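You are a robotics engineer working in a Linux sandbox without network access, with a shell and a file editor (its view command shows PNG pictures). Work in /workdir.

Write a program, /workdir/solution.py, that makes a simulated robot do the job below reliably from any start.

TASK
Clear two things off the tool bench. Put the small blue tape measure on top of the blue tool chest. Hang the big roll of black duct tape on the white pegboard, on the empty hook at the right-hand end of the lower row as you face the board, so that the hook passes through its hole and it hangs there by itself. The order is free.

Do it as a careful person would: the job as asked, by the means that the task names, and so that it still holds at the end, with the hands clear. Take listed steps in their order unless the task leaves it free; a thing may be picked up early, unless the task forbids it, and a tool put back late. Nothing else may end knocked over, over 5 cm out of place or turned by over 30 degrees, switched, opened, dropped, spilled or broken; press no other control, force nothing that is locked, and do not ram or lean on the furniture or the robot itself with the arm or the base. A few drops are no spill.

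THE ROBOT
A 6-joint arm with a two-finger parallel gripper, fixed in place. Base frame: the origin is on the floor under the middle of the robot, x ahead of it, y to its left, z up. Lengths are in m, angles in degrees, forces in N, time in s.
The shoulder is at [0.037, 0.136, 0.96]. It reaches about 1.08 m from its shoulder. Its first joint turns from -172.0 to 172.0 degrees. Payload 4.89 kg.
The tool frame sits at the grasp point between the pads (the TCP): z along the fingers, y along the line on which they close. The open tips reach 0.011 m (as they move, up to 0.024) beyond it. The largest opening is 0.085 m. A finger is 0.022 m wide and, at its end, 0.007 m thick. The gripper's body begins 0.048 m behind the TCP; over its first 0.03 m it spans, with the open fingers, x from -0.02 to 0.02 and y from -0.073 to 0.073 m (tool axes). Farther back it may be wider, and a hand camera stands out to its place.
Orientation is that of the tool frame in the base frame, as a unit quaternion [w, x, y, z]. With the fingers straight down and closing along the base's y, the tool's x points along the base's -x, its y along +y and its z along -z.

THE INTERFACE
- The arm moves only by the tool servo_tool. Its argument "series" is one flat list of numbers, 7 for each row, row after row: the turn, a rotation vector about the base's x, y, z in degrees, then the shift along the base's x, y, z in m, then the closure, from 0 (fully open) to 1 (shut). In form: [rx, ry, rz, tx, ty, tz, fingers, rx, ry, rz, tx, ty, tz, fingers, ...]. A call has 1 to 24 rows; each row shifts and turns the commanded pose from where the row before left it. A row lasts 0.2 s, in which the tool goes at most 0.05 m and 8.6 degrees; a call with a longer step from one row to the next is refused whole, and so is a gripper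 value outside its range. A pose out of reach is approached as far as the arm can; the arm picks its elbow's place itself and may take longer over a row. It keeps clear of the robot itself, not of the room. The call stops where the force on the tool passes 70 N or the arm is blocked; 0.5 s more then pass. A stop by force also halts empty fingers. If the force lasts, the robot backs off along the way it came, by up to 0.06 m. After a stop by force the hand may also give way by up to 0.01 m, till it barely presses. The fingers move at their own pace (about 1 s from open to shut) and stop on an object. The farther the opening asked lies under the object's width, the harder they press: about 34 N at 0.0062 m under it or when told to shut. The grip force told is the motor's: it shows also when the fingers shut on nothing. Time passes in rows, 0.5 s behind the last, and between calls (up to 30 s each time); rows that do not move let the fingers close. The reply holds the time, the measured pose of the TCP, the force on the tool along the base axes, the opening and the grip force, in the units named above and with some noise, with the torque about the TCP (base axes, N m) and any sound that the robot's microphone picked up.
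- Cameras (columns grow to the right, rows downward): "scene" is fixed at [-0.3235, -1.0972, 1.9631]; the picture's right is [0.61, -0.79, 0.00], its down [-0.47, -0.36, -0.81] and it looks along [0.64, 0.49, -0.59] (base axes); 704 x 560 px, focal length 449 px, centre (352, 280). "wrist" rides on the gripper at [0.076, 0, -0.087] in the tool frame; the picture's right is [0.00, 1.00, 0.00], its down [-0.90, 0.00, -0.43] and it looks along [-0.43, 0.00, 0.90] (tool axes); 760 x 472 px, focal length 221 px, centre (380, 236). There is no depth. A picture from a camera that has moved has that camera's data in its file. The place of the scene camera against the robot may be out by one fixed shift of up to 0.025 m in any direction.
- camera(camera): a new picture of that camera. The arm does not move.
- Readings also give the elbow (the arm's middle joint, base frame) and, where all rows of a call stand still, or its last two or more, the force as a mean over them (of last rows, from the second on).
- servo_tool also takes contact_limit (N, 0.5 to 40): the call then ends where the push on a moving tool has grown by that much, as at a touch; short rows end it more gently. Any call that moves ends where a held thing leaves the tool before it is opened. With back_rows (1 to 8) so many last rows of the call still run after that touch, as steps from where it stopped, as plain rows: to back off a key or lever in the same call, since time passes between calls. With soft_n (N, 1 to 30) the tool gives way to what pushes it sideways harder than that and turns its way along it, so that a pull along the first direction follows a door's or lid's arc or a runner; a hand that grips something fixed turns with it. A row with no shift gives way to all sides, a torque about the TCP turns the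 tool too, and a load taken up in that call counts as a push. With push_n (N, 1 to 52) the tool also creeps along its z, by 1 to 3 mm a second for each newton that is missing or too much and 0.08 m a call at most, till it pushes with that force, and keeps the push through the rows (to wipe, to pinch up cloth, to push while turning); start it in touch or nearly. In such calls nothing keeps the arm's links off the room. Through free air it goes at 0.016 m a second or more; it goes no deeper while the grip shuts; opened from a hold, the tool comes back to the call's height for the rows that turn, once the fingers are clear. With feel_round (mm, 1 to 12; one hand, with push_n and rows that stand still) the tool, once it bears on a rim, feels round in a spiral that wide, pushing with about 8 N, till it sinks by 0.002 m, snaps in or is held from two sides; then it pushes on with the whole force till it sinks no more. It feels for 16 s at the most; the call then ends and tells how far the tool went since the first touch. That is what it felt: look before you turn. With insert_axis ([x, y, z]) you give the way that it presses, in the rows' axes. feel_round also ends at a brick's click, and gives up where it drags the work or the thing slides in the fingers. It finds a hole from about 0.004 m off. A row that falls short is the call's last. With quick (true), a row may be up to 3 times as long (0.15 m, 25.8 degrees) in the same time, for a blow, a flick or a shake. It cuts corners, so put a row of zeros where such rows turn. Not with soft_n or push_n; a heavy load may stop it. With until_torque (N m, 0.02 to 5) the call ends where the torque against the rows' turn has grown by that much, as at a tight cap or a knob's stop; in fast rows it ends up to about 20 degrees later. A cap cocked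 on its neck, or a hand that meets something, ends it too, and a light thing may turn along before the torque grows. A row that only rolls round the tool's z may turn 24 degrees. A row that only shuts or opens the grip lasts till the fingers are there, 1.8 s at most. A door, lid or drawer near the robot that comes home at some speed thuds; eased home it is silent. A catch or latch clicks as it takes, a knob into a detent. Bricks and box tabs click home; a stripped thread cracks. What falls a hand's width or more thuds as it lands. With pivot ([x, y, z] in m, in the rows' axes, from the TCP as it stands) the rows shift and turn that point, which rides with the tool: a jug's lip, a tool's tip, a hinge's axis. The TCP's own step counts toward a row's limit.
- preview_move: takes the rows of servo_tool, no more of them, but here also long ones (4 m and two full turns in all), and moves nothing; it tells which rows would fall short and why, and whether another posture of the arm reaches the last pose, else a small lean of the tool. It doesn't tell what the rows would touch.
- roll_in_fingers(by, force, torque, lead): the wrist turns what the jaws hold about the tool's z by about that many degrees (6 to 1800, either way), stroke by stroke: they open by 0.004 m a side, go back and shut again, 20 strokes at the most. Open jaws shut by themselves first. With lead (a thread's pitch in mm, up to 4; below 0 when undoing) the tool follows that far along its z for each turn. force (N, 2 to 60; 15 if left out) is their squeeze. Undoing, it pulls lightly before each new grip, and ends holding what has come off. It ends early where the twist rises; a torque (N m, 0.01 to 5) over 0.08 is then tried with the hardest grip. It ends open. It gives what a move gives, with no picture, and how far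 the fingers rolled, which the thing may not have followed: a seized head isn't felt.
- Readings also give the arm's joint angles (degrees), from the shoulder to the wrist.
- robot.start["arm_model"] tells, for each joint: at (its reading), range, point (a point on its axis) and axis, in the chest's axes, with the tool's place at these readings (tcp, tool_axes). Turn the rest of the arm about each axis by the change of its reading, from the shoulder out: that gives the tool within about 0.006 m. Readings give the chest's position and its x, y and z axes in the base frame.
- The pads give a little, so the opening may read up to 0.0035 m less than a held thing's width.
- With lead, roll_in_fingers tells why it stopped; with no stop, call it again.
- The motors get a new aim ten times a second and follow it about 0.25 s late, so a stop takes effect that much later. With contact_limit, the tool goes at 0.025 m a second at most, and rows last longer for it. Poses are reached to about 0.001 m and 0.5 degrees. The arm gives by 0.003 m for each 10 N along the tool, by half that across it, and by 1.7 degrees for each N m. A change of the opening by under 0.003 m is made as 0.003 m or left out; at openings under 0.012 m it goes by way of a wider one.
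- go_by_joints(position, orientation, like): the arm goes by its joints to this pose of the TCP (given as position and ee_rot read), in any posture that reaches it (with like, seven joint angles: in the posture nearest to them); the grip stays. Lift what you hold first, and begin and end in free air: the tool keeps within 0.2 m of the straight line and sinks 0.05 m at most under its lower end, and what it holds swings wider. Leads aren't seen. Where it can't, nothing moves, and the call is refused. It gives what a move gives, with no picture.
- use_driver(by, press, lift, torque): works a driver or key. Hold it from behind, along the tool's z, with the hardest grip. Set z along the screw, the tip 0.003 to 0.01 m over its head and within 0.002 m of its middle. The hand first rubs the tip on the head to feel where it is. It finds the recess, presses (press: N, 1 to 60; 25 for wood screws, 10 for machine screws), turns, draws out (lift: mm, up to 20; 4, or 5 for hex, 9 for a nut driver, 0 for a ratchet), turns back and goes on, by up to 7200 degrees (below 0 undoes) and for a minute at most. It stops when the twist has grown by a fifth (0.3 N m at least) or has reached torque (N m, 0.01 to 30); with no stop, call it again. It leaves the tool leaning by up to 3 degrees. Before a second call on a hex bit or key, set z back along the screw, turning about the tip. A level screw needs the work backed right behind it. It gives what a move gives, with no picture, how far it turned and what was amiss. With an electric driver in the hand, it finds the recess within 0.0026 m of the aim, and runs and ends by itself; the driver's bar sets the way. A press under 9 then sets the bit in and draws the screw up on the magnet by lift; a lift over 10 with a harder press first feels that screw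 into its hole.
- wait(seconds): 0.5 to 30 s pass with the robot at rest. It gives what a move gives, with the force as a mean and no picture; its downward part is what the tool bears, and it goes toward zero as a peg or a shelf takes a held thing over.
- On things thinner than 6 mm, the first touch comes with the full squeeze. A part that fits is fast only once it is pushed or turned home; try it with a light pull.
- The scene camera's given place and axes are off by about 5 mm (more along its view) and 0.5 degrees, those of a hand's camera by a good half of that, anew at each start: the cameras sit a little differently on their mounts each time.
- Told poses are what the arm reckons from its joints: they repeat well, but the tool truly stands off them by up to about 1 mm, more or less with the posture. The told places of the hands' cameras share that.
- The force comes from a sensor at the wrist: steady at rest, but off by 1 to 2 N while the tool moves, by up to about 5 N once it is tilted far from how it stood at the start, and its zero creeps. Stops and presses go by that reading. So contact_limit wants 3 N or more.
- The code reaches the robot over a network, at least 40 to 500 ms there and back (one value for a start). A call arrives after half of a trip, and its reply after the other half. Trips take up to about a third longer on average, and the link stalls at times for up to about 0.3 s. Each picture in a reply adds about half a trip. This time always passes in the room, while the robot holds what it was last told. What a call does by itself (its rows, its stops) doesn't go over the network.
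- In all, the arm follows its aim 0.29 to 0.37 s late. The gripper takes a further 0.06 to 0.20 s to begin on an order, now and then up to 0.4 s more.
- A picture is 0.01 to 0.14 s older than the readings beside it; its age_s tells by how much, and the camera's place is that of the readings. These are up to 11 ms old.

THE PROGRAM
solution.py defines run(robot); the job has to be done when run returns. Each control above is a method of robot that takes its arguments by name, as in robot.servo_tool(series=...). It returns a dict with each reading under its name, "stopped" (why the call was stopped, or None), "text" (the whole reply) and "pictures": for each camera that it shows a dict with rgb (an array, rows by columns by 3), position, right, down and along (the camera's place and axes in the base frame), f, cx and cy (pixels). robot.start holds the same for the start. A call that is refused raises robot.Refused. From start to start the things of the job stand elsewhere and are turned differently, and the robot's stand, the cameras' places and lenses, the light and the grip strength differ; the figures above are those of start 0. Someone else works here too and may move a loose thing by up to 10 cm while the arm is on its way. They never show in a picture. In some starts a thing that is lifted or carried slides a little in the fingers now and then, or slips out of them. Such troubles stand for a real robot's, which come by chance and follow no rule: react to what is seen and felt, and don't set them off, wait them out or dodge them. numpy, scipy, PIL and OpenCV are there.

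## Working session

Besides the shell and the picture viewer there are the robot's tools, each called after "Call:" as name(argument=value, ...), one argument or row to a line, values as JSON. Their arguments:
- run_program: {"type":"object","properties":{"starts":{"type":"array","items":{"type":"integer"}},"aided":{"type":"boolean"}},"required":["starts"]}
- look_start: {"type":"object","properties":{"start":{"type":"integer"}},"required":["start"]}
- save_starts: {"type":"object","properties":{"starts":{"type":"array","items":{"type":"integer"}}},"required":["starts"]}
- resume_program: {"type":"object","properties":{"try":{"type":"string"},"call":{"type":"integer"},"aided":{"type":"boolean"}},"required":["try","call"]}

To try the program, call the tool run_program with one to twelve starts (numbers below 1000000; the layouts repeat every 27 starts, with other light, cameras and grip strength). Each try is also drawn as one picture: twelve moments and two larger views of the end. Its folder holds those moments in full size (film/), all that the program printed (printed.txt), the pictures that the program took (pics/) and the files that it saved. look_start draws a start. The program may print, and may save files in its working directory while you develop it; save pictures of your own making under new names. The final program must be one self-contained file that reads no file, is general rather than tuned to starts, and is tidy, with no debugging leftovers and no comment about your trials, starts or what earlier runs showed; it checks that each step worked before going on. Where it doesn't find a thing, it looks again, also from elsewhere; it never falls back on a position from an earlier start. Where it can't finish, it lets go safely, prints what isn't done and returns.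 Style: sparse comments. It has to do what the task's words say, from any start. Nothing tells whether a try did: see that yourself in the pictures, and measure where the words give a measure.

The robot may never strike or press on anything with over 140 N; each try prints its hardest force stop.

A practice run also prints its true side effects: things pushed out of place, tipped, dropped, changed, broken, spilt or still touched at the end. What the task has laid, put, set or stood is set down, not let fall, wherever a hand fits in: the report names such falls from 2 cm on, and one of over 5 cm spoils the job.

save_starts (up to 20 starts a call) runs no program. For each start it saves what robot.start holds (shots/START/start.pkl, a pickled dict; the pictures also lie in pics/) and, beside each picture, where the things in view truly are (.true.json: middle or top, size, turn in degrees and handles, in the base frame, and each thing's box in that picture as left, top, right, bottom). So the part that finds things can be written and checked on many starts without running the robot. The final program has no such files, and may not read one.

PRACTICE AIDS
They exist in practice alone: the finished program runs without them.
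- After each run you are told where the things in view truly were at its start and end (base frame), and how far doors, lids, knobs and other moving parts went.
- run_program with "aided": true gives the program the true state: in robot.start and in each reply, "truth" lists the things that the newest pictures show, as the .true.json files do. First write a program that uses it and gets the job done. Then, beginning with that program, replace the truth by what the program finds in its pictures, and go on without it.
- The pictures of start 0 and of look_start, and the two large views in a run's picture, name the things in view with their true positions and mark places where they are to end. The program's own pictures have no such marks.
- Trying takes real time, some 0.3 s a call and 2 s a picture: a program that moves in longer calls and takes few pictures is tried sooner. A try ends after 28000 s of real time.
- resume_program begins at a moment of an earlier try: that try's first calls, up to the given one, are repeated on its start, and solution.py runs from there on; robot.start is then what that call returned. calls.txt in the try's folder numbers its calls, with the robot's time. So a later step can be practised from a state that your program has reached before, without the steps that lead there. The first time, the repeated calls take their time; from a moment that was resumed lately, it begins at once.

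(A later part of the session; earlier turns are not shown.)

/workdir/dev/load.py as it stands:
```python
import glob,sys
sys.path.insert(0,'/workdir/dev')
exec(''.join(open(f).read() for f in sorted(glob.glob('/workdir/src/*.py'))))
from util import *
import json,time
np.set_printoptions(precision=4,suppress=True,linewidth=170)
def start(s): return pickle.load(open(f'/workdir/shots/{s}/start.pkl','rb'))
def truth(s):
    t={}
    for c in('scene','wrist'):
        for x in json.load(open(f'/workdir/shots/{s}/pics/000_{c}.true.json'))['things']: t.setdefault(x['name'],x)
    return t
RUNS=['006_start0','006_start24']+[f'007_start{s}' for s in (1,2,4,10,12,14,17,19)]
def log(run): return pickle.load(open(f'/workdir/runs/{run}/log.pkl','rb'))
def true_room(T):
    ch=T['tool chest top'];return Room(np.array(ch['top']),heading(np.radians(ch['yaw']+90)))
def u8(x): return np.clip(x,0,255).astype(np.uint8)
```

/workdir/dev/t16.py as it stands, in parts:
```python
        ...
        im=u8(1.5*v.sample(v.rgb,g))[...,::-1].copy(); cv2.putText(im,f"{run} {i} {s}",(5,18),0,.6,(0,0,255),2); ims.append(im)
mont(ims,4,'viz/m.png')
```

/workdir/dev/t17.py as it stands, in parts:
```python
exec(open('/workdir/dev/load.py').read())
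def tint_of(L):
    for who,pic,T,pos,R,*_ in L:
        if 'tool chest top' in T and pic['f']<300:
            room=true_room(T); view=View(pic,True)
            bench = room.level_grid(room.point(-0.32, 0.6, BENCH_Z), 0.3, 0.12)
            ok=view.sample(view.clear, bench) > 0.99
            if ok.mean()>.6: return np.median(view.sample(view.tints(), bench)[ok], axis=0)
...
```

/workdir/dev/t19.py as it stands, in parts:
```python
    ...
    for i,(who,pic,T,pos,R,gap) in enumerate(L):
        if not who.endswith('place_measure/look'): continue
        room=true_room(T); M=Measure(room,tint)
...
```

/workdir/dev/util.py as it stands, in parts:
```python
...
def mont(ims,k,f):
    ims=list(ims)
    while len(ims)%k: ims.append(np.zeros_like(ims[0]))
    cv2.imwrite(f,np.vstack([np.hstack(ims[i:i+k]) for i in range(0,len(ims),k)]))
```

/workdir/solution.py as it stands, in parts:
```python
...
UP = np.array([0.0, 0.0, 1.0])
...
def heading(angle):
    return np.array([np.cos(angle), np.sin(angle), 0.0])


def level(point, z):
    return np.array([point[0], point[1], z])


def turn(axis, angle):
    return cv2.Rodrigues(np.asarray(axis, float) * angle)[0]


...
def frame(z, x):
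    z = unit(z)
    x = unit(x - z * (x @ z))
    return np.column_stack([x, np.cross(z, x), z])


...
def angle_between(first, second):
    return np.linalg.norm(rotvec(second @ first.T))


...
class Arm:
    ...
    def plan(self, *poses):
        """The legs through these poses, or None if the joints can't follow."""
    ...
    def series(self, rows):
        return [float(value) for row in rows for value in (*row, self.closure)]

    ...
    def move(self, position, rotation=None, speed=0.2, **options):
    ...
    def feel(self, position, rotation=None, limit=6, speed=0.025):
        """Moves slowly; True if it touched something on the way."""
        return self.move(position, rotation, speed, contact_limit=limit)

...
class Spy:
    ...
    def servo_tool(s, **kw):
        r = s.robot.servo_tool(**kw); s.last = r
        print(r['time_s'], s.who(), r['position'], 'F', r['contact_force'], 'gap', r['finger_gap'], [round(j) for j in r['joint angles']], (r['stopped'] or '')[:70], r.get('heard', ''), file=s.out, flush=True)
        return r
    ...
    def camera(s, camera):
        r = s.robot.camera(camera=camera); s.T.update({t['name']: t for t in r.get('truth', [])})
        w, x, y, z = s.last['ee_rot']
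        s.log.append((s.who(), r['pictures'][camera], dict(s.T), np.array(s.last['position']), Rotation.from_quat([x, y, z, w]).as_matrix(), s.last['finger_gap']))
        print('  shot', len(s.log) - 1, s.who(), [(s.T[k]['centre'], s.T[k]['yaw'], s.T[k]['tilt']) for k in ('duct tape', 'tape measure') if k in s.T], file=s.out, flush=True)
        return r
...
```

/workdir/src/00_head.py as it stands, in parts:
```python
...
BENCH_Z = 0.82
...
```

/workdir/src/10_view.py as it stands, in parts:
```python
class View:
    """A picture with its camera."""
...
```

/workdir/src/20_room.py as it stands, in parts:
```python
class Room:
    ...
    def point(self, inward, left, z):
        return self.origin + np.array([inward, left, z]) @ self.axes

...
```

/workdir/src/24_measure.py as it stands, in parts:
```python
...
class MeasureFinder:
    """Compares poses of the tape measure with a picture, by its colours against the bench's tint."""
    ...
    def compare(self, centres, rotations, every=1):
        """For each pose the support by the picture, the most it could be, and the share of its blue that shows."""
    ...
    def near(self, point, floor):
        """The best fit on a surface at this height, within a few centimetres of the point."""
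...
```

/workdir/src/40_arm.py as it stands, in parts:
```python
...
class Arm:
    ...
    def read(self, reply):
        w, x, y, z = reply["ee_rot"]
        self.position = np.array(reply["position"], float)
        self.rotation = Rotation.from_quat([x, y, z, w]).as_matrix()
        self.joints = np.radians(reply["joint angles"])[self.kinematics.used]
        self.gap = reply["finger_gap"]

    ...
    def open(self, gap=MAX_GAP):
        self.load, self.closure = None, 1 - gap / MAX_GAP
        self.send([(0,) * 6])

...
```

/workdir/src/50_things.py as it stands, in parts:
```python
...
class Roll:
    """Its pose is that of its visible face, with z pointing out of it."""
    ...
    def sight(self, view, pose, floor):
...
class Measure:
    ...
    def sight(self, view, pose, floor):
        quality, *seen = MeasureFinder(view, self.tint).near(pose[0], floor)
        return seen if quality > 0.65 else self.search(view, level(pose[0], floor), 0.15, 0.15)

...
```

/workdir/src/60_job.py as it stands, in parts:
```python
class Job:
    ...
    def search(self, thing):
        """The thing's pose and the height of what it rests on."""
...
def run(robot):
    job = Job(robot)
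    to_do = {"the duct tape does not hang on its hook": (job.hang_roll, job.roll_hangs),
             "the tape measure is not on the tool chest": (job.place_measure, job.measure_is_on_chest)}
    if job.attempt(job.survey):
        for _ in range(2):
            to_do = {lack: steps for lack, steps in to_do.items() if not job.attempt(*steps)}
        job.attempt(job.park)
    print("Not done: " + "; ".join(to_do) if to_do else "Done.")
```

```bash
cd /workdir; cut -c1-230 runs/012_start40/trace.txt | sed -n '/place_measure/,$p' | sed 's/place_measure\///; s/(\[0.61, -0.707, 1.567\], 104.0, 87), //; s/the commanded pose is//' | sed -n '14,75p'; echo ...;  cut -c1-230 runs/012_start40/trace.txt | grep -n -B14 -A8 "row 24" | sed 's/place_measure\///; s/(\[0.61, -0.707, 1.567\], 104.0, 87), //'
```

```text
136.8 pick/open/send [0.5428, -0.0148, 1.2874] F [-0.6, 0.2, 0.0] gap 0.0846 [-12, 12, 0, 53, 49, 102, -36]  
140.0 pick/search/travel/move/send [0.4288, -0.251, 1.2805] F [-0.4, 0.0, 0.1] gap 0.0846 [-52, -6, 0, 75, 69, 90, -7]  
  shot 19 pick/search/look [([0.527, -0.011, 0.853], -155.0, 1)]
146.9 pick/travel/move/send [0.5493, 0.001, 0.9332] F [-0.6, 0.6, 0.0] gap 0.0846 [-10, 14, 0, 103, 101, 102, -34]  
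  shot 20 pick/look [([0.527, -0.011, 0.853], -155.0, 1)]
149.0 pick/move/send [0.5457, -0.0041, 0.9239] F [-1.1, 0.1, 0.0] gap 0.0846 [-11, 15, 0, 104, 102, 101, -32]  
153.3 pick/feel/move/send [0.5219, -0.0133, 0.8537] F [-0.7, 0.4, -0.2] gap 0.0846 [-12, 18, 0, 113, 114, 101, -34]  
  shot 21 pick/look [([0.527, -0.011, 0.853], -155.0, 1)]
156.6 pick/grasp/send [0.5219, -0.0133, 0.8538] F [-0.4, 0.1, -0.7] gap 0.0339 [-12, 18, 0, 113, 114, 101, -33]  
158.9 pick/move/send [0.5217, -0.0133, 0.9436] F [-0.9, 0.5, -3.0] gap 0.0339 [-12, 10, 0, 107, 100, 101, -33]  
161.7 pick/travel/move/send [0.5263, -0.0326, 1.1927] F [-0.9, 0.3, 0.1] gap 0.0 [-14, 6, 0, 75, 64, 102, -35] stopped in row 11: the held thing left the tool;  thud
163.8 let_go/release/open/send [0.5264, -0.0326, 1.1928] F [-0.7, 0.4, 0.0] gap 0.085 [-14, 6, 0, 74, 64, 102, -35]  
166.3 let_go/release/move/send [0.5476, -0.0231, 1.2585] F [-1.9, 0.5, -0.5] gap 0.085 [-13, 12, 0, 58, 53, 101, -34]  
167.2 pick/open/send [0.5476, -0.0232, 1.2583] F [-1.7, 0.4, -0.5] gap 0.085 [-13, 12, 0, 58, 53, 101, -34]  
170.4 pick/search/travel/move/send [0.4295, -0.2517, 1.2801] F [-0.3, -0.1, -0.3] gap 0.085 [-52, -5, 0, 75, 69, 90, -7]  
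  shot 22 pick/search/look [([0.744, -0.005, 0.836], 149.0, 90)]
178.2 pick/travel/move/send [0.762, -0.0216, 0.9246] F [-1.3, 0.1, -0.4] gap 0.085 [-15, 42, 0, 61, 84, 83, 19]  
  shot 23 pick/look [([0.744, -0.005, 0.836], 149.0, 90)]
181.1 pick/move/send [0.7656, -0.0177, 0.915] F [-1.1, 0.3, -0.9] gap 0.085 [-14, 44, 0, 60, 84, 85, 14]  
185.6 pick/feel/move/send [0.7431, -0.0054, 0.8444] F [-0.7, -0.1, -0.6] gap 0.085 [-14, 44, 0, 71, 95, 85, 15]  
  shot 24 pick/look [([0.744, -0.005, 0.836], 149.0, 90)]
188.2 pick/grasp/send [0.7428, -0.0049, 0.8447] F [-0.3, -0.1, -0.6] gap 0.0671 [-14, 44, 0, 71, 95, 85, 15]  
190.0 pick/move/send [0.7428, -0.0047, 0.9132] F [-0.7, -0.6, -1.0] gap 0.023 [-14, 40, 0, 66, 87, 85, 15] stopped in row 6: the held thing left the tool;   
191.0 let_go/travel/move/send [0.7423, -0.0046, 0.9246] F [-0.6, 0.1, -1.1] gap 0.0 [-14, 40, 0, 66, 86, 85, 15]  
193.1 let_go/release/open/send [0.7424, -0.0046, 0.9247] F [-0.4, 0.0, -1.4] gap 0.0846 [-14, 40, 0, 66, 86, 85, 15]  
195.6 let_go/release/move/send [0.7631, -0.0169, 0.9904] F [-1.1, -0.2, -0.8] gap 0.0846 [-14, 41, 0, 53, 75, 85, 14]  
196.5 pick/open/send [0.763, -0.0168, 0.9904] F [-1.2, -0.2, -0.6] gap 0.0846 [-14, 41, 0, 53, 75, 85, 14]  
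200.4 pick/search/travel/move/send [0.4291, -0.2506, 1.2803] F [-0.6, 0.1, -0.2] gap 0.0846 [-52, -5, 0, 74, 69, 90, -6]  
  shot 25 pick/search/look [([0.744, -0.005, 0.836], 151.0, 90)]
207.7 pick/travel/move/send [0.7622, -0.0206, 0.924] F [-1.0, -0.5, -0.2] gap 0.0846 [-15, 42, 0, 61, 84, 84, 17]  
  shot 26 pick/look [([0.744, -0.005, 0.836], 151.0, 90)]
210.8 pick/move/send [0.7651, -0.0168, 0.9151] F [-1.3, 0.0, -0.2] gap 0.0846 [-14, 44, 0, 60, 84, 86, 12]  
215.3 pick/feel/move/send [0.7422, -0.0046, 0.845] F [-0.5, -0.4, -0.3] gap 0.0846 [-13, 44, 0, 71, 95, 86, 12]  
  shot 27 pick/look [([0.744, -0.005, 0.836], 151.0, 90)]
218.1 pick/grasp/send [0.7422, -0.0046, 0.8452] F [-0.3, -0.5, -0.3] gap 0.0675 [-13, 44, 0, 71, 95, 86, 12]  
220.5 pick/move/send [0.7424, -0.0051, 0.9352] F [-1.2, 0.4, -0.4] gap 0.0573 [-13, 39, 0, 64, 84, 86, 12] stopped in row 8: the held thing left the tool;   
221.4 let_go/travel/move/send [0.7423, -0.0052, 0.9248] F [-1.0, 0.0, -0.6] gap 0.0 [-13, 40, 0, 65, 86, 86, 12]  
223.5 let_go/release/open/send [0.7423, -0.0052, 0.9249] F [-0.8, -0.1, -0.8] gap 0.085 [-13, 40, 0, 65, 86, 86, 12]  
226.0 let_go/release/move/send [0.7639, -0.0156, 0.9906] F [-1.3, -0.3, -0.4] gap 0.085 [-14, 42, 0, 52, 74, 86, 12]  
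226.9 pick/open/send [0.7639, -0.0156, 0.9905] F [-1.4, -0.1, -0.4] gap 0.085 [-14, 42, 0, 52, 74, 86, 12]  
230.9 pick/search/travel/move/send [0.4281, -0.2506, 1.2801] F [-0.2, 0.4, -0.1] gap 0.085 [-52, -5, 0, 75, 69, 90, -6]  
  shot 28 pick/search/look [([0.7, 0.026, 0.84], -165.0, 97)]
236.8 pick/travel/move/send [0.7272, 0.0346, 0.924] F [-0.3, 0.5, 0.1] gap 0.085 [-6, 39, 0, 67, 87, 97, -19]  
  shot 29 pick/look [([0.7, 0.026, 0.84], -165.0, 97)]
239.0 pick/move/send [0.7227, 0.0308, 0.9157] F [-0.8, 0.4, -0.2] gap 0.085 [-6, 38, 0, 69, 89, 98, -22]  
243.5 pick/feel/move/send [0.6991, 0.0228, 0.8447] F [-1.2, 0.7, -0.1] gap 0.085 [-7, 39, 0, 79, 100, 98, -23]  
  shot 30 pick/look [([0.7, 0.026, 0.84], -165.0, 97)]
246.1 pick/grasp/send [0.6992, 0.023, 0.845] F [-1.4, 0.7, 2.9] gap 0.069 [-7, 39, 0, 79, 100, 98, -23]  
248.1 pick/move/send [0.6989, 0.0232, 0.9314] F [-1.4, 0.3, 0.2] gap 0.0511 [-7, 34, 0, 74, 90, 98, -22] stopped in row 8: the held thing left the tool;   
249.1 let_go/travel/move/send [0.6986, 0.0229, 0.9242] F [-0.4, -0.1, 0.5] gap 0.0 [-7, 34, 0, 74, 90, 98, -22]  
251.2 let_go/release/open/send [0.6985, 0.023, 0.9243] F [-0.6, 0.0, 0.5] gap 0.085 [-7, 34, 0, 74, 90, 98, -22]  
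253.7 let_go/release/move/send [0.7216, 0.0299, 0.9896] F [-1.2, 0.1, 0.0] gap 0.085 [-6, 36, 0, 63, 80, 98, -22]  
254.6 pick/open/send [0.7216, 0.0298, 0.9896] F [-1.1, 0.4, 0.1] gap 0.085 [-6, 36, 0, 63, 80, 98, -22]  
258.6 pick/search/travel/move/send [0.4285, -0.2505, 1.2801] F [-0.5, -0.4, 0.4] gap 0.085 [-52, -6, 0, 75, 69, 90, -7]  
  shot 31 pick/search/look [([0.702, 0.022, 0.84], -172.0, 97)]
263.9 pick/travel/move/send [0.729, 0.0239, 0.9238] F [-0.6, 0.2, 0.0] gap 0.085 [-8, 39, 0, 66, 86, 93, -9]  
  shot 32 pick/look [([0.702, 0.022, 0.84], -172.0, 97)]
266.8 pick/move/send [0.7257, 0.0235, 0.9158] F [-0.9, 0.3, -0.4] gap 0.085 [-8, 39, 0, 68, 87, 95, -14]  
271.3 pick/feel/move/send [0.6993, 0.021, 0.8441] F [-1.5, 0.8, -0.7] gap 0.085 [-8, 39, 0, 79, 99, 95, -15]  
  shot 33 pick/look [([0.702, 0.022, 0.84], -172.0, 97)]
274.6 pick/grasp/send [0.6995, 0.0211, 0.8448] F [-1.4, 1.0, 3.2] gap 0.0698 [-8, 39, 0, 79, 99, 95, -15]  
276.7 pick/move/send [0.6992, 0.0207, 0.9327] F [-1.3, 0.7, -0.4] gap 0.0195 [-8, 34, 0, 73, 89, 95, -15] stopped in row 8: the held thing left the tool;   
...
166-371.8 let_go/release/open/send [0.595, -0.0635, 0.9247] F [-1.3, 0.6, -0.3] gap 0.0846 [-18, 22, 0, 94, 97, 97, -21]  
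167-374.2 let_go/release/move/send [0.618, -0.0618, 0.9897] F [-1.2, 0.3, -0.5] gap 0.0846 [-17, 22, 0, 84, 87, 97, -20]  
168-375.1 pick/open/send [0.618, -0.0619, 0.9896] F [-1.2, 0.4, -0.4] gap 0.0846 [-17, 22, 0, 84, 87, 97, -20]  
169-378.5 pick/search/travel/move/send [0.4295, -0.2507, 1.2805] F [0.0, 0.0, -0.5] gap 0.0846 [-52, -5, 0, 74, 69, 90, -6]  
170-  shot 43 pick/search/look [([0.598, -0.063, 0.836], -176.0, 90)]
171-384.4 pick/travel/move/send [0.6228, -0.0614, 0.9237] F [-1.2, 0.5, 0.3] gap 0.0846 [-17, 25, 0, 89, 95, 97, -19]  
172-  shot 44 pick/look [([0.598, -0.063, 0.836], -176.0, 90)]
173-386.3 pick/move/send [0.6207, -0.0622, 0.9156] F [-1.0, 0.4, 0.1] gap 0.0846 [-17, 26, 0, 90, 97, 97, -20]  
174-390.8 pick/feel/move/send [0.595, -0.0651, 0.8445] F [-0.7, -0.1, 0.1] gap 0.0846 [-18, 27, 0, 99, 108, 98, -21]  
175-  shot 45 pick/look [([0.598, -0.063, 0.836], -176.0, 90)]
176-393.5 pick/grasp/send [0.5949, -0.0649, 0.8448] F [-1.5, 0.6, 0.8] gap 0.0671 [-18, 27, 0, 99, 108, 98, -21]  
177-395.8 pick/move/send [0.5955, -0.0653, 0.9347] F [-1.4, 0.4, -2.6] gap 0.0671 [-18, 21, 0, 93, 96, 98, -21]  
178-399.6 pick/travel/move/send [0.5748, -0.0862, 1.2799] F [-0.7, 0.2, -3.1] gap 0.0671 [-20, 20, 0, 43, 45, 99, -24]  
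179-  shot 46 attempt/look [([0.578, -0.086, 1.271], -175.0, 90)]
180:405.7 travel/move/send [0.3937, -0.6674, 1.2403] F [-0.8, 0.7, 0.6] gap 0.0519 [-68, 36, 0, 31, 76, 108, -114] stopped in row 24: the held thing left the tool; the commanded pose is 
181-411.4 let_go/travel/move/send [0.594, -0.0716, 1.2798] F [-1.6, 0.6, 0.2] gap 0.0 [-18, 23, 0, 38, 43, 98, -22]  
182-413.4 let_go/release/open/send [0.594, -0.0718, 1.2797] F [-1.7, 0.3, 0.3] gap 0.0846 [-18, 23, 0, 38, 43, 98, -22]  
183-415.5 let_go/release/move/send [0.6101, -0.0699, 1.327] F [-0.8, 0.2, 0.1] gap 0.0846 [-18, 39, 0, 1, 22, 98, -22]  
184-416.4 pick/open/send [0.61, -0.0699, 1.3268] F [-0.3, 0.4, 0.1] gap 0.0846 [-18, 39, 0, 1, 22, 98, -22]  
185-419.2 pick/search/travel/move/send [0.4296, -0.2515, 1.2798] F [-0.6, 0.4, 0.0] gap 0.0846 [-52, -6, 0, 75, 69, 90, -7]  
186-  shot 47 pick/search/look [([0.4, -0.65, 1.186], -136.0, 90)]
187-424.7 pick/search/travel/move/send [0.6551, -0.0239, 1.1998] F [-1.2, 0.5, 0.2] gap 0.0846 [-15, 13, 0, 67, 80, 90, 30]  
188-  shot 48 pick/search/look [([0.4, -0.65, 1.186], -136.0, 90)]
```

```bash
cd /workdir; grep shot runs/012_start42/trace.txt | sed -n '1,32p' | cut -c1-170; python3 - <<'E'
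exec(open('/workdir/dev/load.py').read())
L=log('012_start42')
ims=[]
for i in (8,9,10,26,27,28):
    im=L[i][1]['rgb'][...,::-1].copy(); cv2.putText(im,f'{i} {L[i][0]}',(5,18),0,.6,(0,0,255),2); ims.append(im)
mont(ims,2,'viz/m.png')
E
```

```text
  shot 0 survey/room_guesses/look [([0.318, -0.247, 0.844], 45.0, 0), ([0.44, -0.092, 0.853], 33.0, 1)]
  shot 1 attempt/survey/look [([0.318, -0.247, 0.844], 45.0, 0), ([0.44, -0.092, 0.853], 33.0, 1)]
  shot 2 attempt/survey/look [([0.318, -0.247, 0.844], 45.0, 0), ([0.44, -0.092, 0.853], 33.0, 1)]
  shot 3 hang_roll/find_hook/look [([0.318, -0.247, 0.844], 45.0, 0), ([0.44, -0.092, 0.853], 33.0, 1)]
  shot 4 hang_roll/find_hook/look [([0.318, -0.247, 0.844], 45.0, 0), ([0.44, -0.092, 0.853], 33.0, 1)]
  shot 5 hang_roll/find_hook/look [([0.318, -0.247, 0.844], 45.0, 0), ([0.44, -0.092, 0.853], 33.0, 1)]
  shot 6 hang_roll/find_hook/look [([0.318, -0.247, 0.844], 45.0, 0), ([0.44, -0.092, 0.853], 33.0, 1)]
  shot 7 hang_roll/pick/search/look [([0.318, -0.247, 0.844], 45.0, 0), ([0.44, -0.092, 0.853], 33.0, 1)]
  shot 8 hang_roll/pick/look [([0.306, -0.314, 0.844], 47.0, 0), ([0.44, -0.092, 0.853], 33.0, 1)]
  shot 9 hang_roll/pick/look [([0.306, -0.314, 0.844], 47.0, 0), ([0.44, -0.092, 0.853], 33.0, 1)]
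  shot 10 hang_roll/pick/search/look [([0.306, -0.314, 0.844], 47.0, 0), ([0.44, -0.092, 0.853], 33.0, 1)]
  shot 11 hang_roll/pick/look [([0.306, -0.314, 0.844], 47.0, 0), ([0.44, -0.092, 0.853], 33.0, 1)]
  shot 12 hang_roll/pick/look [([0.306, -0.314, 0.844], 47.0, 0), ([0.44, -0.092, 0.853], 33.0, 1)]
  shot 13 hang_roll/roll_in_hand/look [([0.527, -0.623, 1.597], -139.0, 90), ([0.44, -0.092, 0.853], 33.0, 1)]
  shot 14 hang_roll/roll_in_hand/look [([0.61, -0.707, 1.569], -133.0, 90), ([0.44, -0.092, 0.853], 33.0, 1)]
  shot 15 hang_roll/roll_hangs/look [([0.612, -0.708, 1.567], -168.0, 87), ([0.44, -0.092, 0.853], 33.0, 1)]
  shot 16 place_measure/pick/search/look [([0.612, -0.708, 1.567], -168.0, 87), ([0.44, -0.092, 0.853], 33.0, 1)]
  shot 17 place_measure/pick/look [([0.612, -0.708, 1.567], -168.0, 87), ([0.44, -0.092, 0.853], 33.0, 1)]
  shot 18 place_measure/pick/look [([0.612, -0.708, 1.567], -168.0, 87), ([0.44, -0.092, 0.853], 33.0, 1)]
  shot 19 place_measure/pick/search/look [([0.612, -0.708, 1.567], -168.0, 87), ([0.469, -0.067, 0.853], 40.0, 1)]
  shot 20 place_measure/pick/look [([0.612, -0.708, 1.567], -168.0, 87), ([0.469, -0.067, 0.853], 40.0, 1)]
  shot 21 place_measure/pick/look [([0.612, -0.708, 1.567], -168.0, 87), ([0.469, -0.067, 0.853], 40.0, 1)]
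  shot 22 place_measure/pick/search/look [([0.612, -0.708, 1.567], -168.0, 87), ([0.546, 0.01, 0.854], -137.0, 103)]
  shot 23 place_measure/pick/look [([0.612, -0.708, 1.567], -168.0, 87), ([0.546, 0.01, 0.854], -137.0, 103)]
  shot 24 place_measure/pick/search/look [([0.612, -0.708, 1.567], -168.0, 87), ([0.546, 0.01, 0.854], -137.0, 103)]
  shot 25 place_measure/pick/look [([0.612, -0.708, 1.567], -168.0, 87), ([0.546, 0.01, 0.854], -137.0, 103)]
  shot 26 place_measure/pick/search/look [([0.612, -0.708, 1.567], -168.0, 87), ([0.546, 0.01, 0.854], -137.0, 103)]
  shot 27 place_measure/pick/look [([0.612, -0.708, 1.567], -168.0, 87), ([0.546, 0.01, 0.854], -137.0, 103)]
  shot 28 place_measure/pick/search/look [([0.612, -0.708, 1.567], -168.0, 87), ([0.546, 0.01, 0.854], -137.0, 103)]
  shot 29 place_measure/pick/look [([0.612, -0.708, 1.567], -168.0, 87), ([0.546, 0.01, 0.854], -137.0, 103)]
  shot 30 place_measure/pick/search/look [([0.612, -0.708, 1.567], -168.0, 87), ([0.546, 0.01, 0.854], -137.0, 103)]
  shot 31 place_measure/pick/look [([0.612, -0.708, 1.567], -168.0, 87), ([0.546, 0.01, 0.854], -137.0, 103)]
```

View /workdir/viz/m.png

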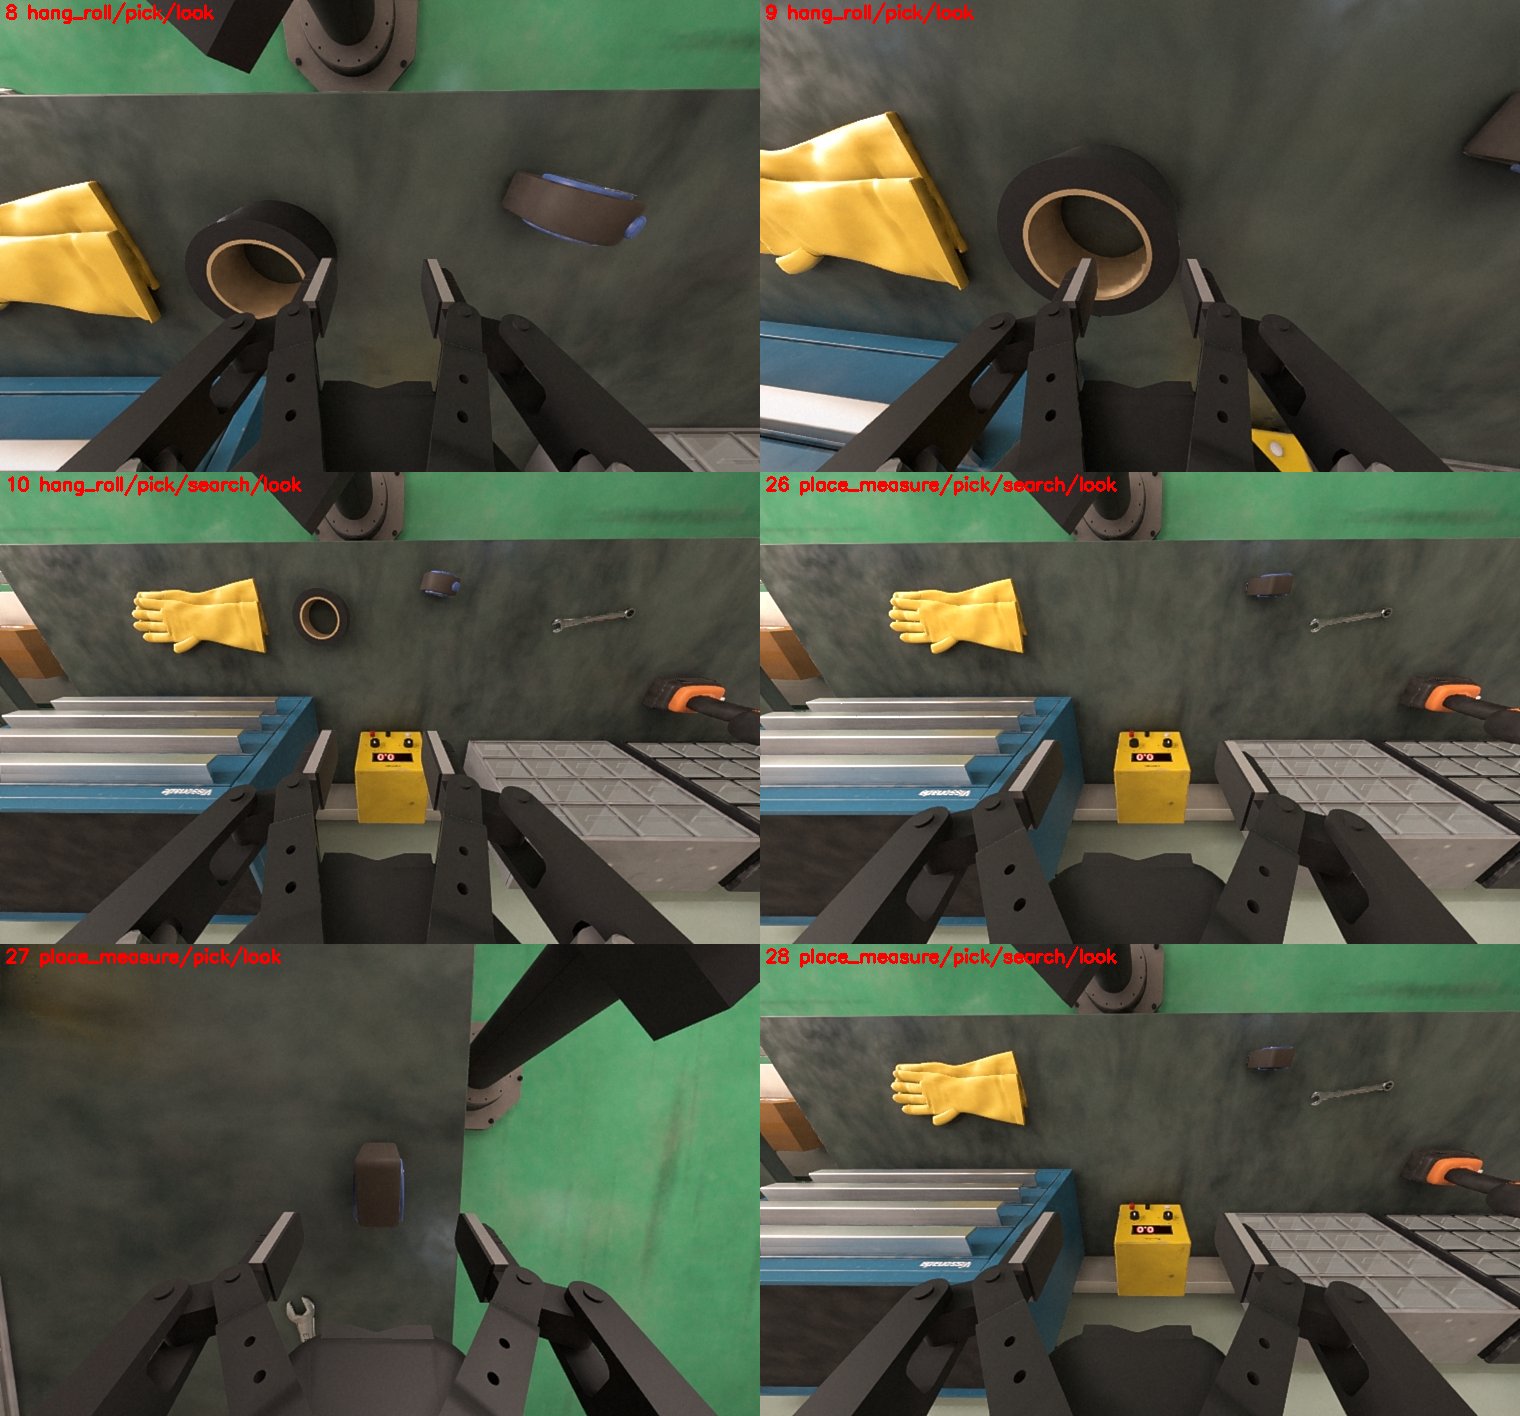

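```bash
cd /workdir; python3 - <<'E'
exec(open('/workdir/dev/load.py').read())
L=log('012_start40')
ims=[]
for i in (24,27,30,33,36,39,42,45,46):
    im=L[i][1]['rgb'][130:472,130:630,::-1].copy(); cv2.putText(im,f'{i}',(5,18),0,.6,(0,0,255),2); ims.append(im)
    t=L[i][2]['tape measure']; print(i,((np.array(t['centre'])-L[i][3])@L[i][4]).round(4),t['yaw'],t['tilt'],np.degrees(np.arctan2(L[i][4][1,1],L[i][4][0,1])).round())
mont(ims,3,'viz/m.png')
L=log('012_start42'); room=true_room(L[9][2]); r=Roll(room)
p=r.search(View(L[7][1],True),room.point(-0.2, 0.5, BENCH_Z), 0.8, 0.32); print(p[0])
p=r.sight(View(L[8][1],True),p,BENCH_Z); print(p)
print(r.sight(View(L[9][1],True),p,BENCH_Z))
E
grep -n "" runs/012_start40/calls.txt | sed -n '100,112p' | cut -c1-160
```

```text
24 [-0.0034  0.0008  0.0077] 149.0 90 61.0
27 [-0.0048  0.0004  0.0078] 151.0 90 64.0
30 [-0.0033  0.0028  0.0038] -165.0 97 107.0
33 [-0.004   0.0006  0.0029] -172.0 97 97.0
36 [-0.0046  0.0015  0.0037] -148.0 92 122.0
39 [-0.0051  0.0017  0.0077] -179.0 90 93.0
42 [-0.0056  0.0019  0.0068] -177.0 90 94.0
45 [-0.0058  0.0019  0.0069] -176.0 90 95.0
46 [-0.0061 -0.      0.0073] -175.0 90 95.0
[ 0.3151 -0.2443  0.868 ]
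(array([ 0.2993, -0.3319,  0.8426]), array([[ 0.7089, -0.7048,  0.0259],
       [ 0.6957,  0.7048,  0.1385],
       [-0.1159, -0.0802,  0.99  ]]))
None
100:100 174.1 s preview_move
101:101 178.2 s servo_tool
102:102 178.3 s camera
103:103 181.1 s servo_tool
104:104 185.6 s servo_tool
105:105 185.6 s camera
106:106 188.2 s servo_tool
107:107 190.0 s servo_tool
108:108 190.1 s preview_move
109:109 191.0 s servo_tool
110:110 193.1 s servo_tool
111:111 195.6 s servo_tool
112:112 196.5 s servo_tool
```

View /workdir/viz/m.png

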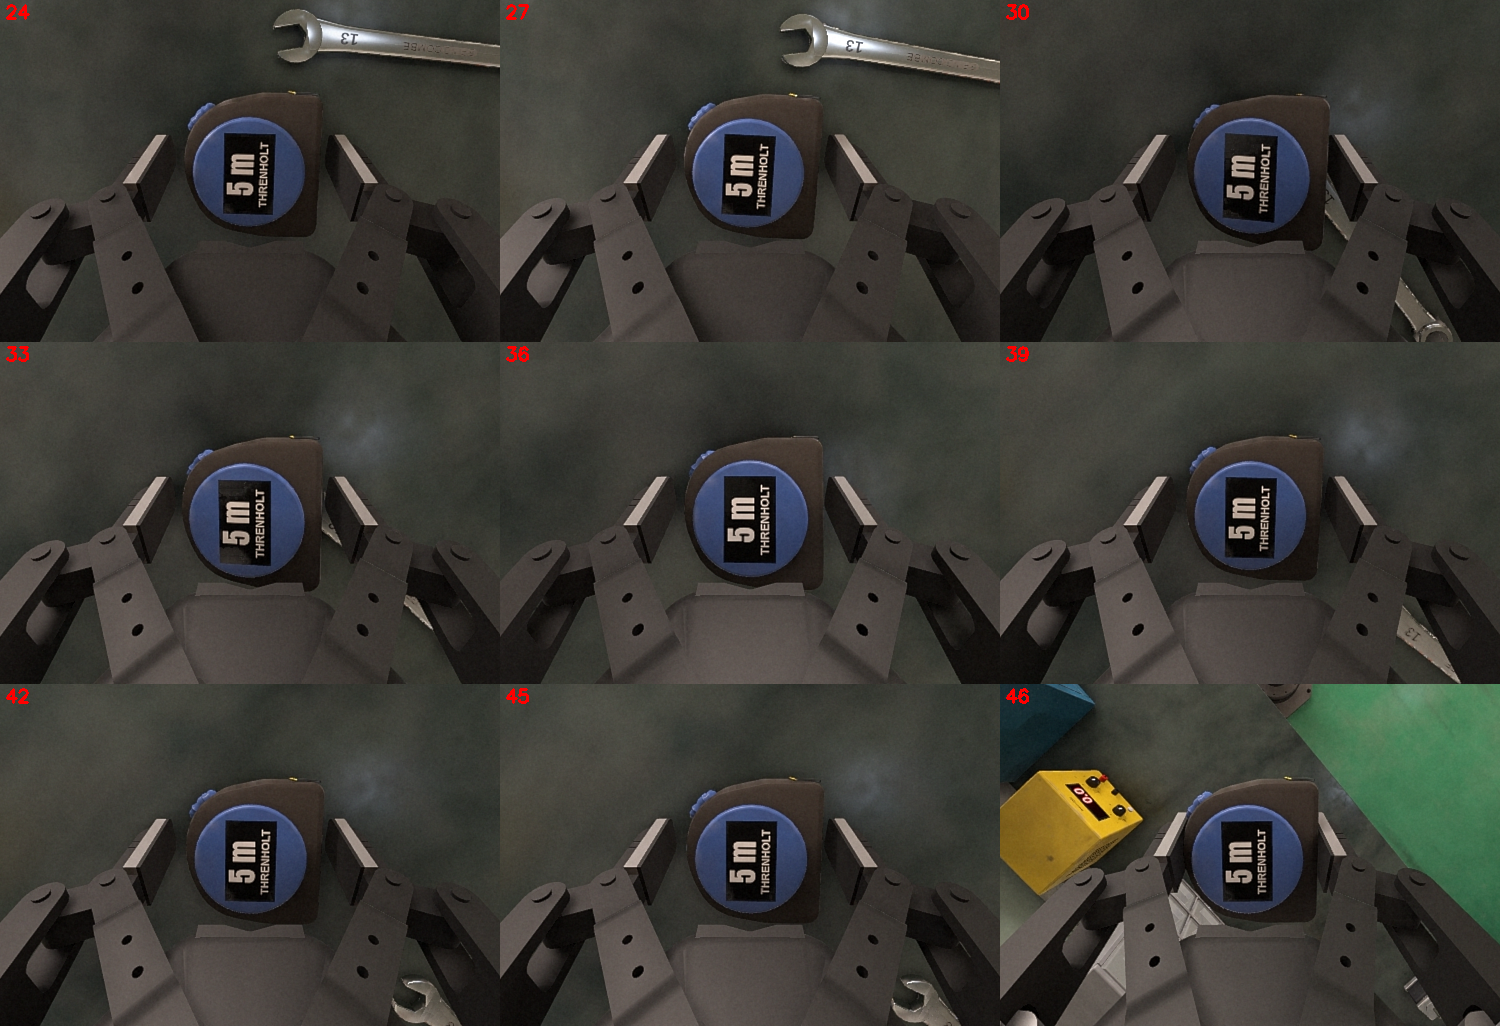

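```bash
cd /workdir; cat > dev/exp1.py <<'E'

def run(robot):
    arm = Arm(robot)
    def truth():
        r = robot.camera(camera='wrist'); return next((t for t in r['truth'] if t['name']=='tape measure'), None)
    def raw(rows):
        r = robot.servo_tool(series=arm.series(rows)); arm.read(r); return r
    t = truth()
    for rep in range(3):
      for name, lean, rise, ends in (('current',20,.008,0),('deep',20,.003,0),('straight',0,.003,0),('ends',20,.006,1)):
        arm.open()
        arm.move(level(arm.position, .93))
        t = truth() or t
        c = np.array(t['centre']); blade = heading(np.radians(t['yaw']))
        closing = blade if ends else np.cross(UP, blade)
        opts = [turn(a, np.radians(s*lean)) @ frame(-UP, np.cross(a, UP)) for a in (closing,-closing) for s in (1,-1)]
        opts = [R for R in opts if arm.plan((c+UP*.08,R),(c,R))]
        R = min(opts, key=lambda R: angle_between(R, arm.rotation))
        try:
            arm.move(c+UP*.08, R); arm.feel(c+UP*rise, R)
        except Setback as e: print(e)
        arm.closure = 1; r = raw([(0,)*6]*2); out = [r['finger_gap'], r['grip_force']]
        for k in range(3):
            r = raw([(0,0,0,0,0,.01*(k<2))]*4 + [(0,)*6]*4); out.append(r['finger_gap'])
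            if r['stopped']: out.append('LEFT'); break
        t2 = truth()
        print(name, t['tilt'], out, t2 and ((np.array(t2['centre'])-arm.position)@arm.rotation).round(4), t2 and t2['tilt'], flush=True)
        if 'LEFT' not in out:
            try: arm.feel(level(arm.position, c[2]+rise))
            except Setback as e: print(e)
E
cat src/*.py dev/exp1.py > solution.py; head -c 600 runs/012_start40/calls.txt
```

```text
1 1.9 s servo_tool
2 2.0 s camera
3 2.8 s preview_move
4 7.3 s servo_tool
5 7.4 s camera
6 7.8 s preview_move
7 10.3 s servo_tool
8 10.4 s camera
9 14.5 s preview_move
10 18.8 s servo_tool
11 18.9 s camera
12 19.0 s preview_move
13 21.1 s servo_tool
14 21.2 s camera
15 21.6 s preview_move
16 23.5 s servo_tool
17 23.5 s camera
18 23.7 s preview_move
19 25.6 s servo_tool
20 25.6 s camera
21 27.5 s servo_tool
22 27.6 s preview_move
23 31.9 s servo_tool
24 31.9 s camera
25 36.6 s preview_move
26 39.9 s servo_tool
27 40.0 s camera
28 41.1 s servo_tool
29 45.2 s servo_tool
30 45.3 s camera
31 47.5 s
```

Call:
resume_program(
  try="012_start40",
  call=104,
  aided=true,
)

```text
start 40: the program ran to its end; ended at 470 s after 130 calls; force stops 0; side effects: tape measure is still touched; picture: runs/013_start40/film.png
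truly, at the start (base frame, m): tape measure middle [0.498, 0.041, 0.853], turned -156.0 degrees; tool chest top top [0.301, -0.81, 1.17], turned -135.0 degrees; duct tape middle [0.318, -0.247, 0.844], turned 45.0 degrees; bottom right pegboard hook top [0.603, -0.7, 1.603], turned -135.0 degrees
truly, at the end (base frame, m): tape measure middle [0.66, 0.041, 0.84], turned 105.0 degrees; tool chest top top [0.301, -0.81, 1.17], turned -135.0 degrees; duct tape middle [0.61, -0.707, 1.567], turned 104.0 degrees; bottom right pegboard hook top [0.603, -0.7, 1.603], turned -135.0 degrees; spanner middle [0.731, 0.119, 0.824], turned -139.0 degrees; bottom right seal cabinet drawer middle [0.908, -0.294, 0.849], slid to 0.0 (shut 0.0, open 0.125); third third seal cabinet drawer middle [0.977, -0.225, 0.922], slid to 0.0 (shut 0.0, open 0.125); third right seal cabinet drawer middle [0.908, -0.294, 0.922], slid to 0.0 (shut 0.0, open 0.125); battery charger volts knob middle [0.653, -0.38, 0.898], turned to 0.0 degrees (shut 0.0, open 270.0); second third seal cabinet drawer middle [0.977, -0.225, 0.995], slid to 0.0 (shut 0.0, open 0.125); second right seal cabinet drawer middle [0.908, -0.294, 0.995], slid to 0.0 (shut 0.0, open 0.125)
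truly, parts that move: battery charger amps knob turns from 0 (shut) to 270 (open) degrees: 0 at the start, 0 to 0 on the way, 0 at the end; battery charger volts knob turns from 0 (shut) to 270 (open) degrees: 0 at the start, 0 to 0 on the way, 0 at the end; battery charger power button slides from 0 (shut) to 2 (open) mm: -0 at the start, -0 to -0 on the way, -0 at the end; third third seal cabinet drawer slides from 0 (shut) to 125 (open) mm: 0 at the start, 0 to 0 on the way, 0 at the end; second third seal cabinet drawer slides from 0 (shut) to 125 (open) mm: 0 at the start, 0 to 0 on the way, 0 at the end; third right seal cabinet drawer slides from 0 (shut) to 125 (open) mm: 0 at the start, 0 to 0 on the way, 0 at the end; second right seal cabinet drawer slides from 0 (shut) to 125 (open) mm: 0 at the start, 0 to 0 on the way, 0 at the end; bottom right seal cabinet drawer slides from 0 (shut) to 125 (open) mm: 0 at the start, 0 to 0 on the way, 0 at the end
current 90 [0.0671, 41.9, 0.0472, 'LEFT'] [-0.0161 -0.0006  0.0466] 90
deep 90 [0.0671, 41.7, 0.0671, 0.0671, 0.0671] [-0.0012  0.0001  0.0035] 90
straight 90 [0.0671, 42.1, 0.0671, 0.0671, 0.0671] [-0.0005 -0.0002  0.0032] 90
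ends 90 [0.0722, 41.7, 0.0718, 0.0718, 0.0718] [ 0.0032 -0.      0.0102] 94
current 91 [0.0671, 41.0, 0.0671, 0.0671, 0.0671] [0.002  0.0002 0.0077] 90
deep 91 [0.0671, 41.1, 0.0671, 0.0671, 0.0671] [0.0006 0.0003 0.0034] 91
straight 91 [0.0671, 41.9, 0.0671, 0.0484, 'LEFT'] [-0.0439  0.0204  0.0818] 95
ends 95 [0.0733, 41.7, 0.0593, 'LEFT'] [-0.0119  0.0093  0.0444] 95
current 95 [0.0686, 41.7, 0.0686, 0.0686, 0.0686] [-0.0024 -0.0002  0.0088] 95
deep 95 [0.069, 42.2, 0.0683, 0.0683, 0.0679] [-0.0021  0.0003  0.0041] 93
straight 95 [0.0686, 41.3, 0.0324, 'LEFT'] [-0.0001  0.002   0.043 ] 94
ends 94 [0.0733, 41.5, 0.0733, 0.0722, 0.0722] [-0.0039  0.0006  0.009 ] 97
```

```bash
cd /workdir; python3 - <<'E'
exec(open('/workdir/dev/t17.py').read().split("if __name__")[0])
L=log('012_start42'); tint=tint_of(L)
for i in (22,23,25,27):
    F=MeasureFinder(View(L[i][1],True),tint); m=np.array(L[i][2]['tape measure']['centre'])
    q,c,r=F.near(m,BENCH_Z); s,most,b=F.compare(c,r); print(i,q,s/most,b,(c-m).round(3),r.round(2).tolist())
E
```

```text
22 0.9312636064549409 0.9399352613515745 0.46563180322747044 [-0.008 -0.008 -0.001] [[0.1, 0.7, -0.71], [0.1, -0.72, -0.69], [-0.99, 0.0, -0.14]]
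23 0.19984343441109867 0.19984343441109867 0.11379414575575436 [-0.011  0.008 -0.018] [[-0.65, 0.0, -0.76], [-0.76, -0.0, 0.65], [0.0, 1.0, 0.0]]
25 0.2081704033697627 0.2081704033697627 0.1137769252064379 [-0.011  0.008 -0.018] [[-0.65, 0.0, -0.76], [-0.76, -0.0, 0.65], [0.0, 1.0, 0.0]]
27 0.20277826640391086 0.2031779301319378 0.10138913320195543 [-0.012  0.008 -0.018] [[-0.65, 0.0, -0.76], [-0.76, -0.0, 0.65], [0.0, 1.0, 0.0]]
```

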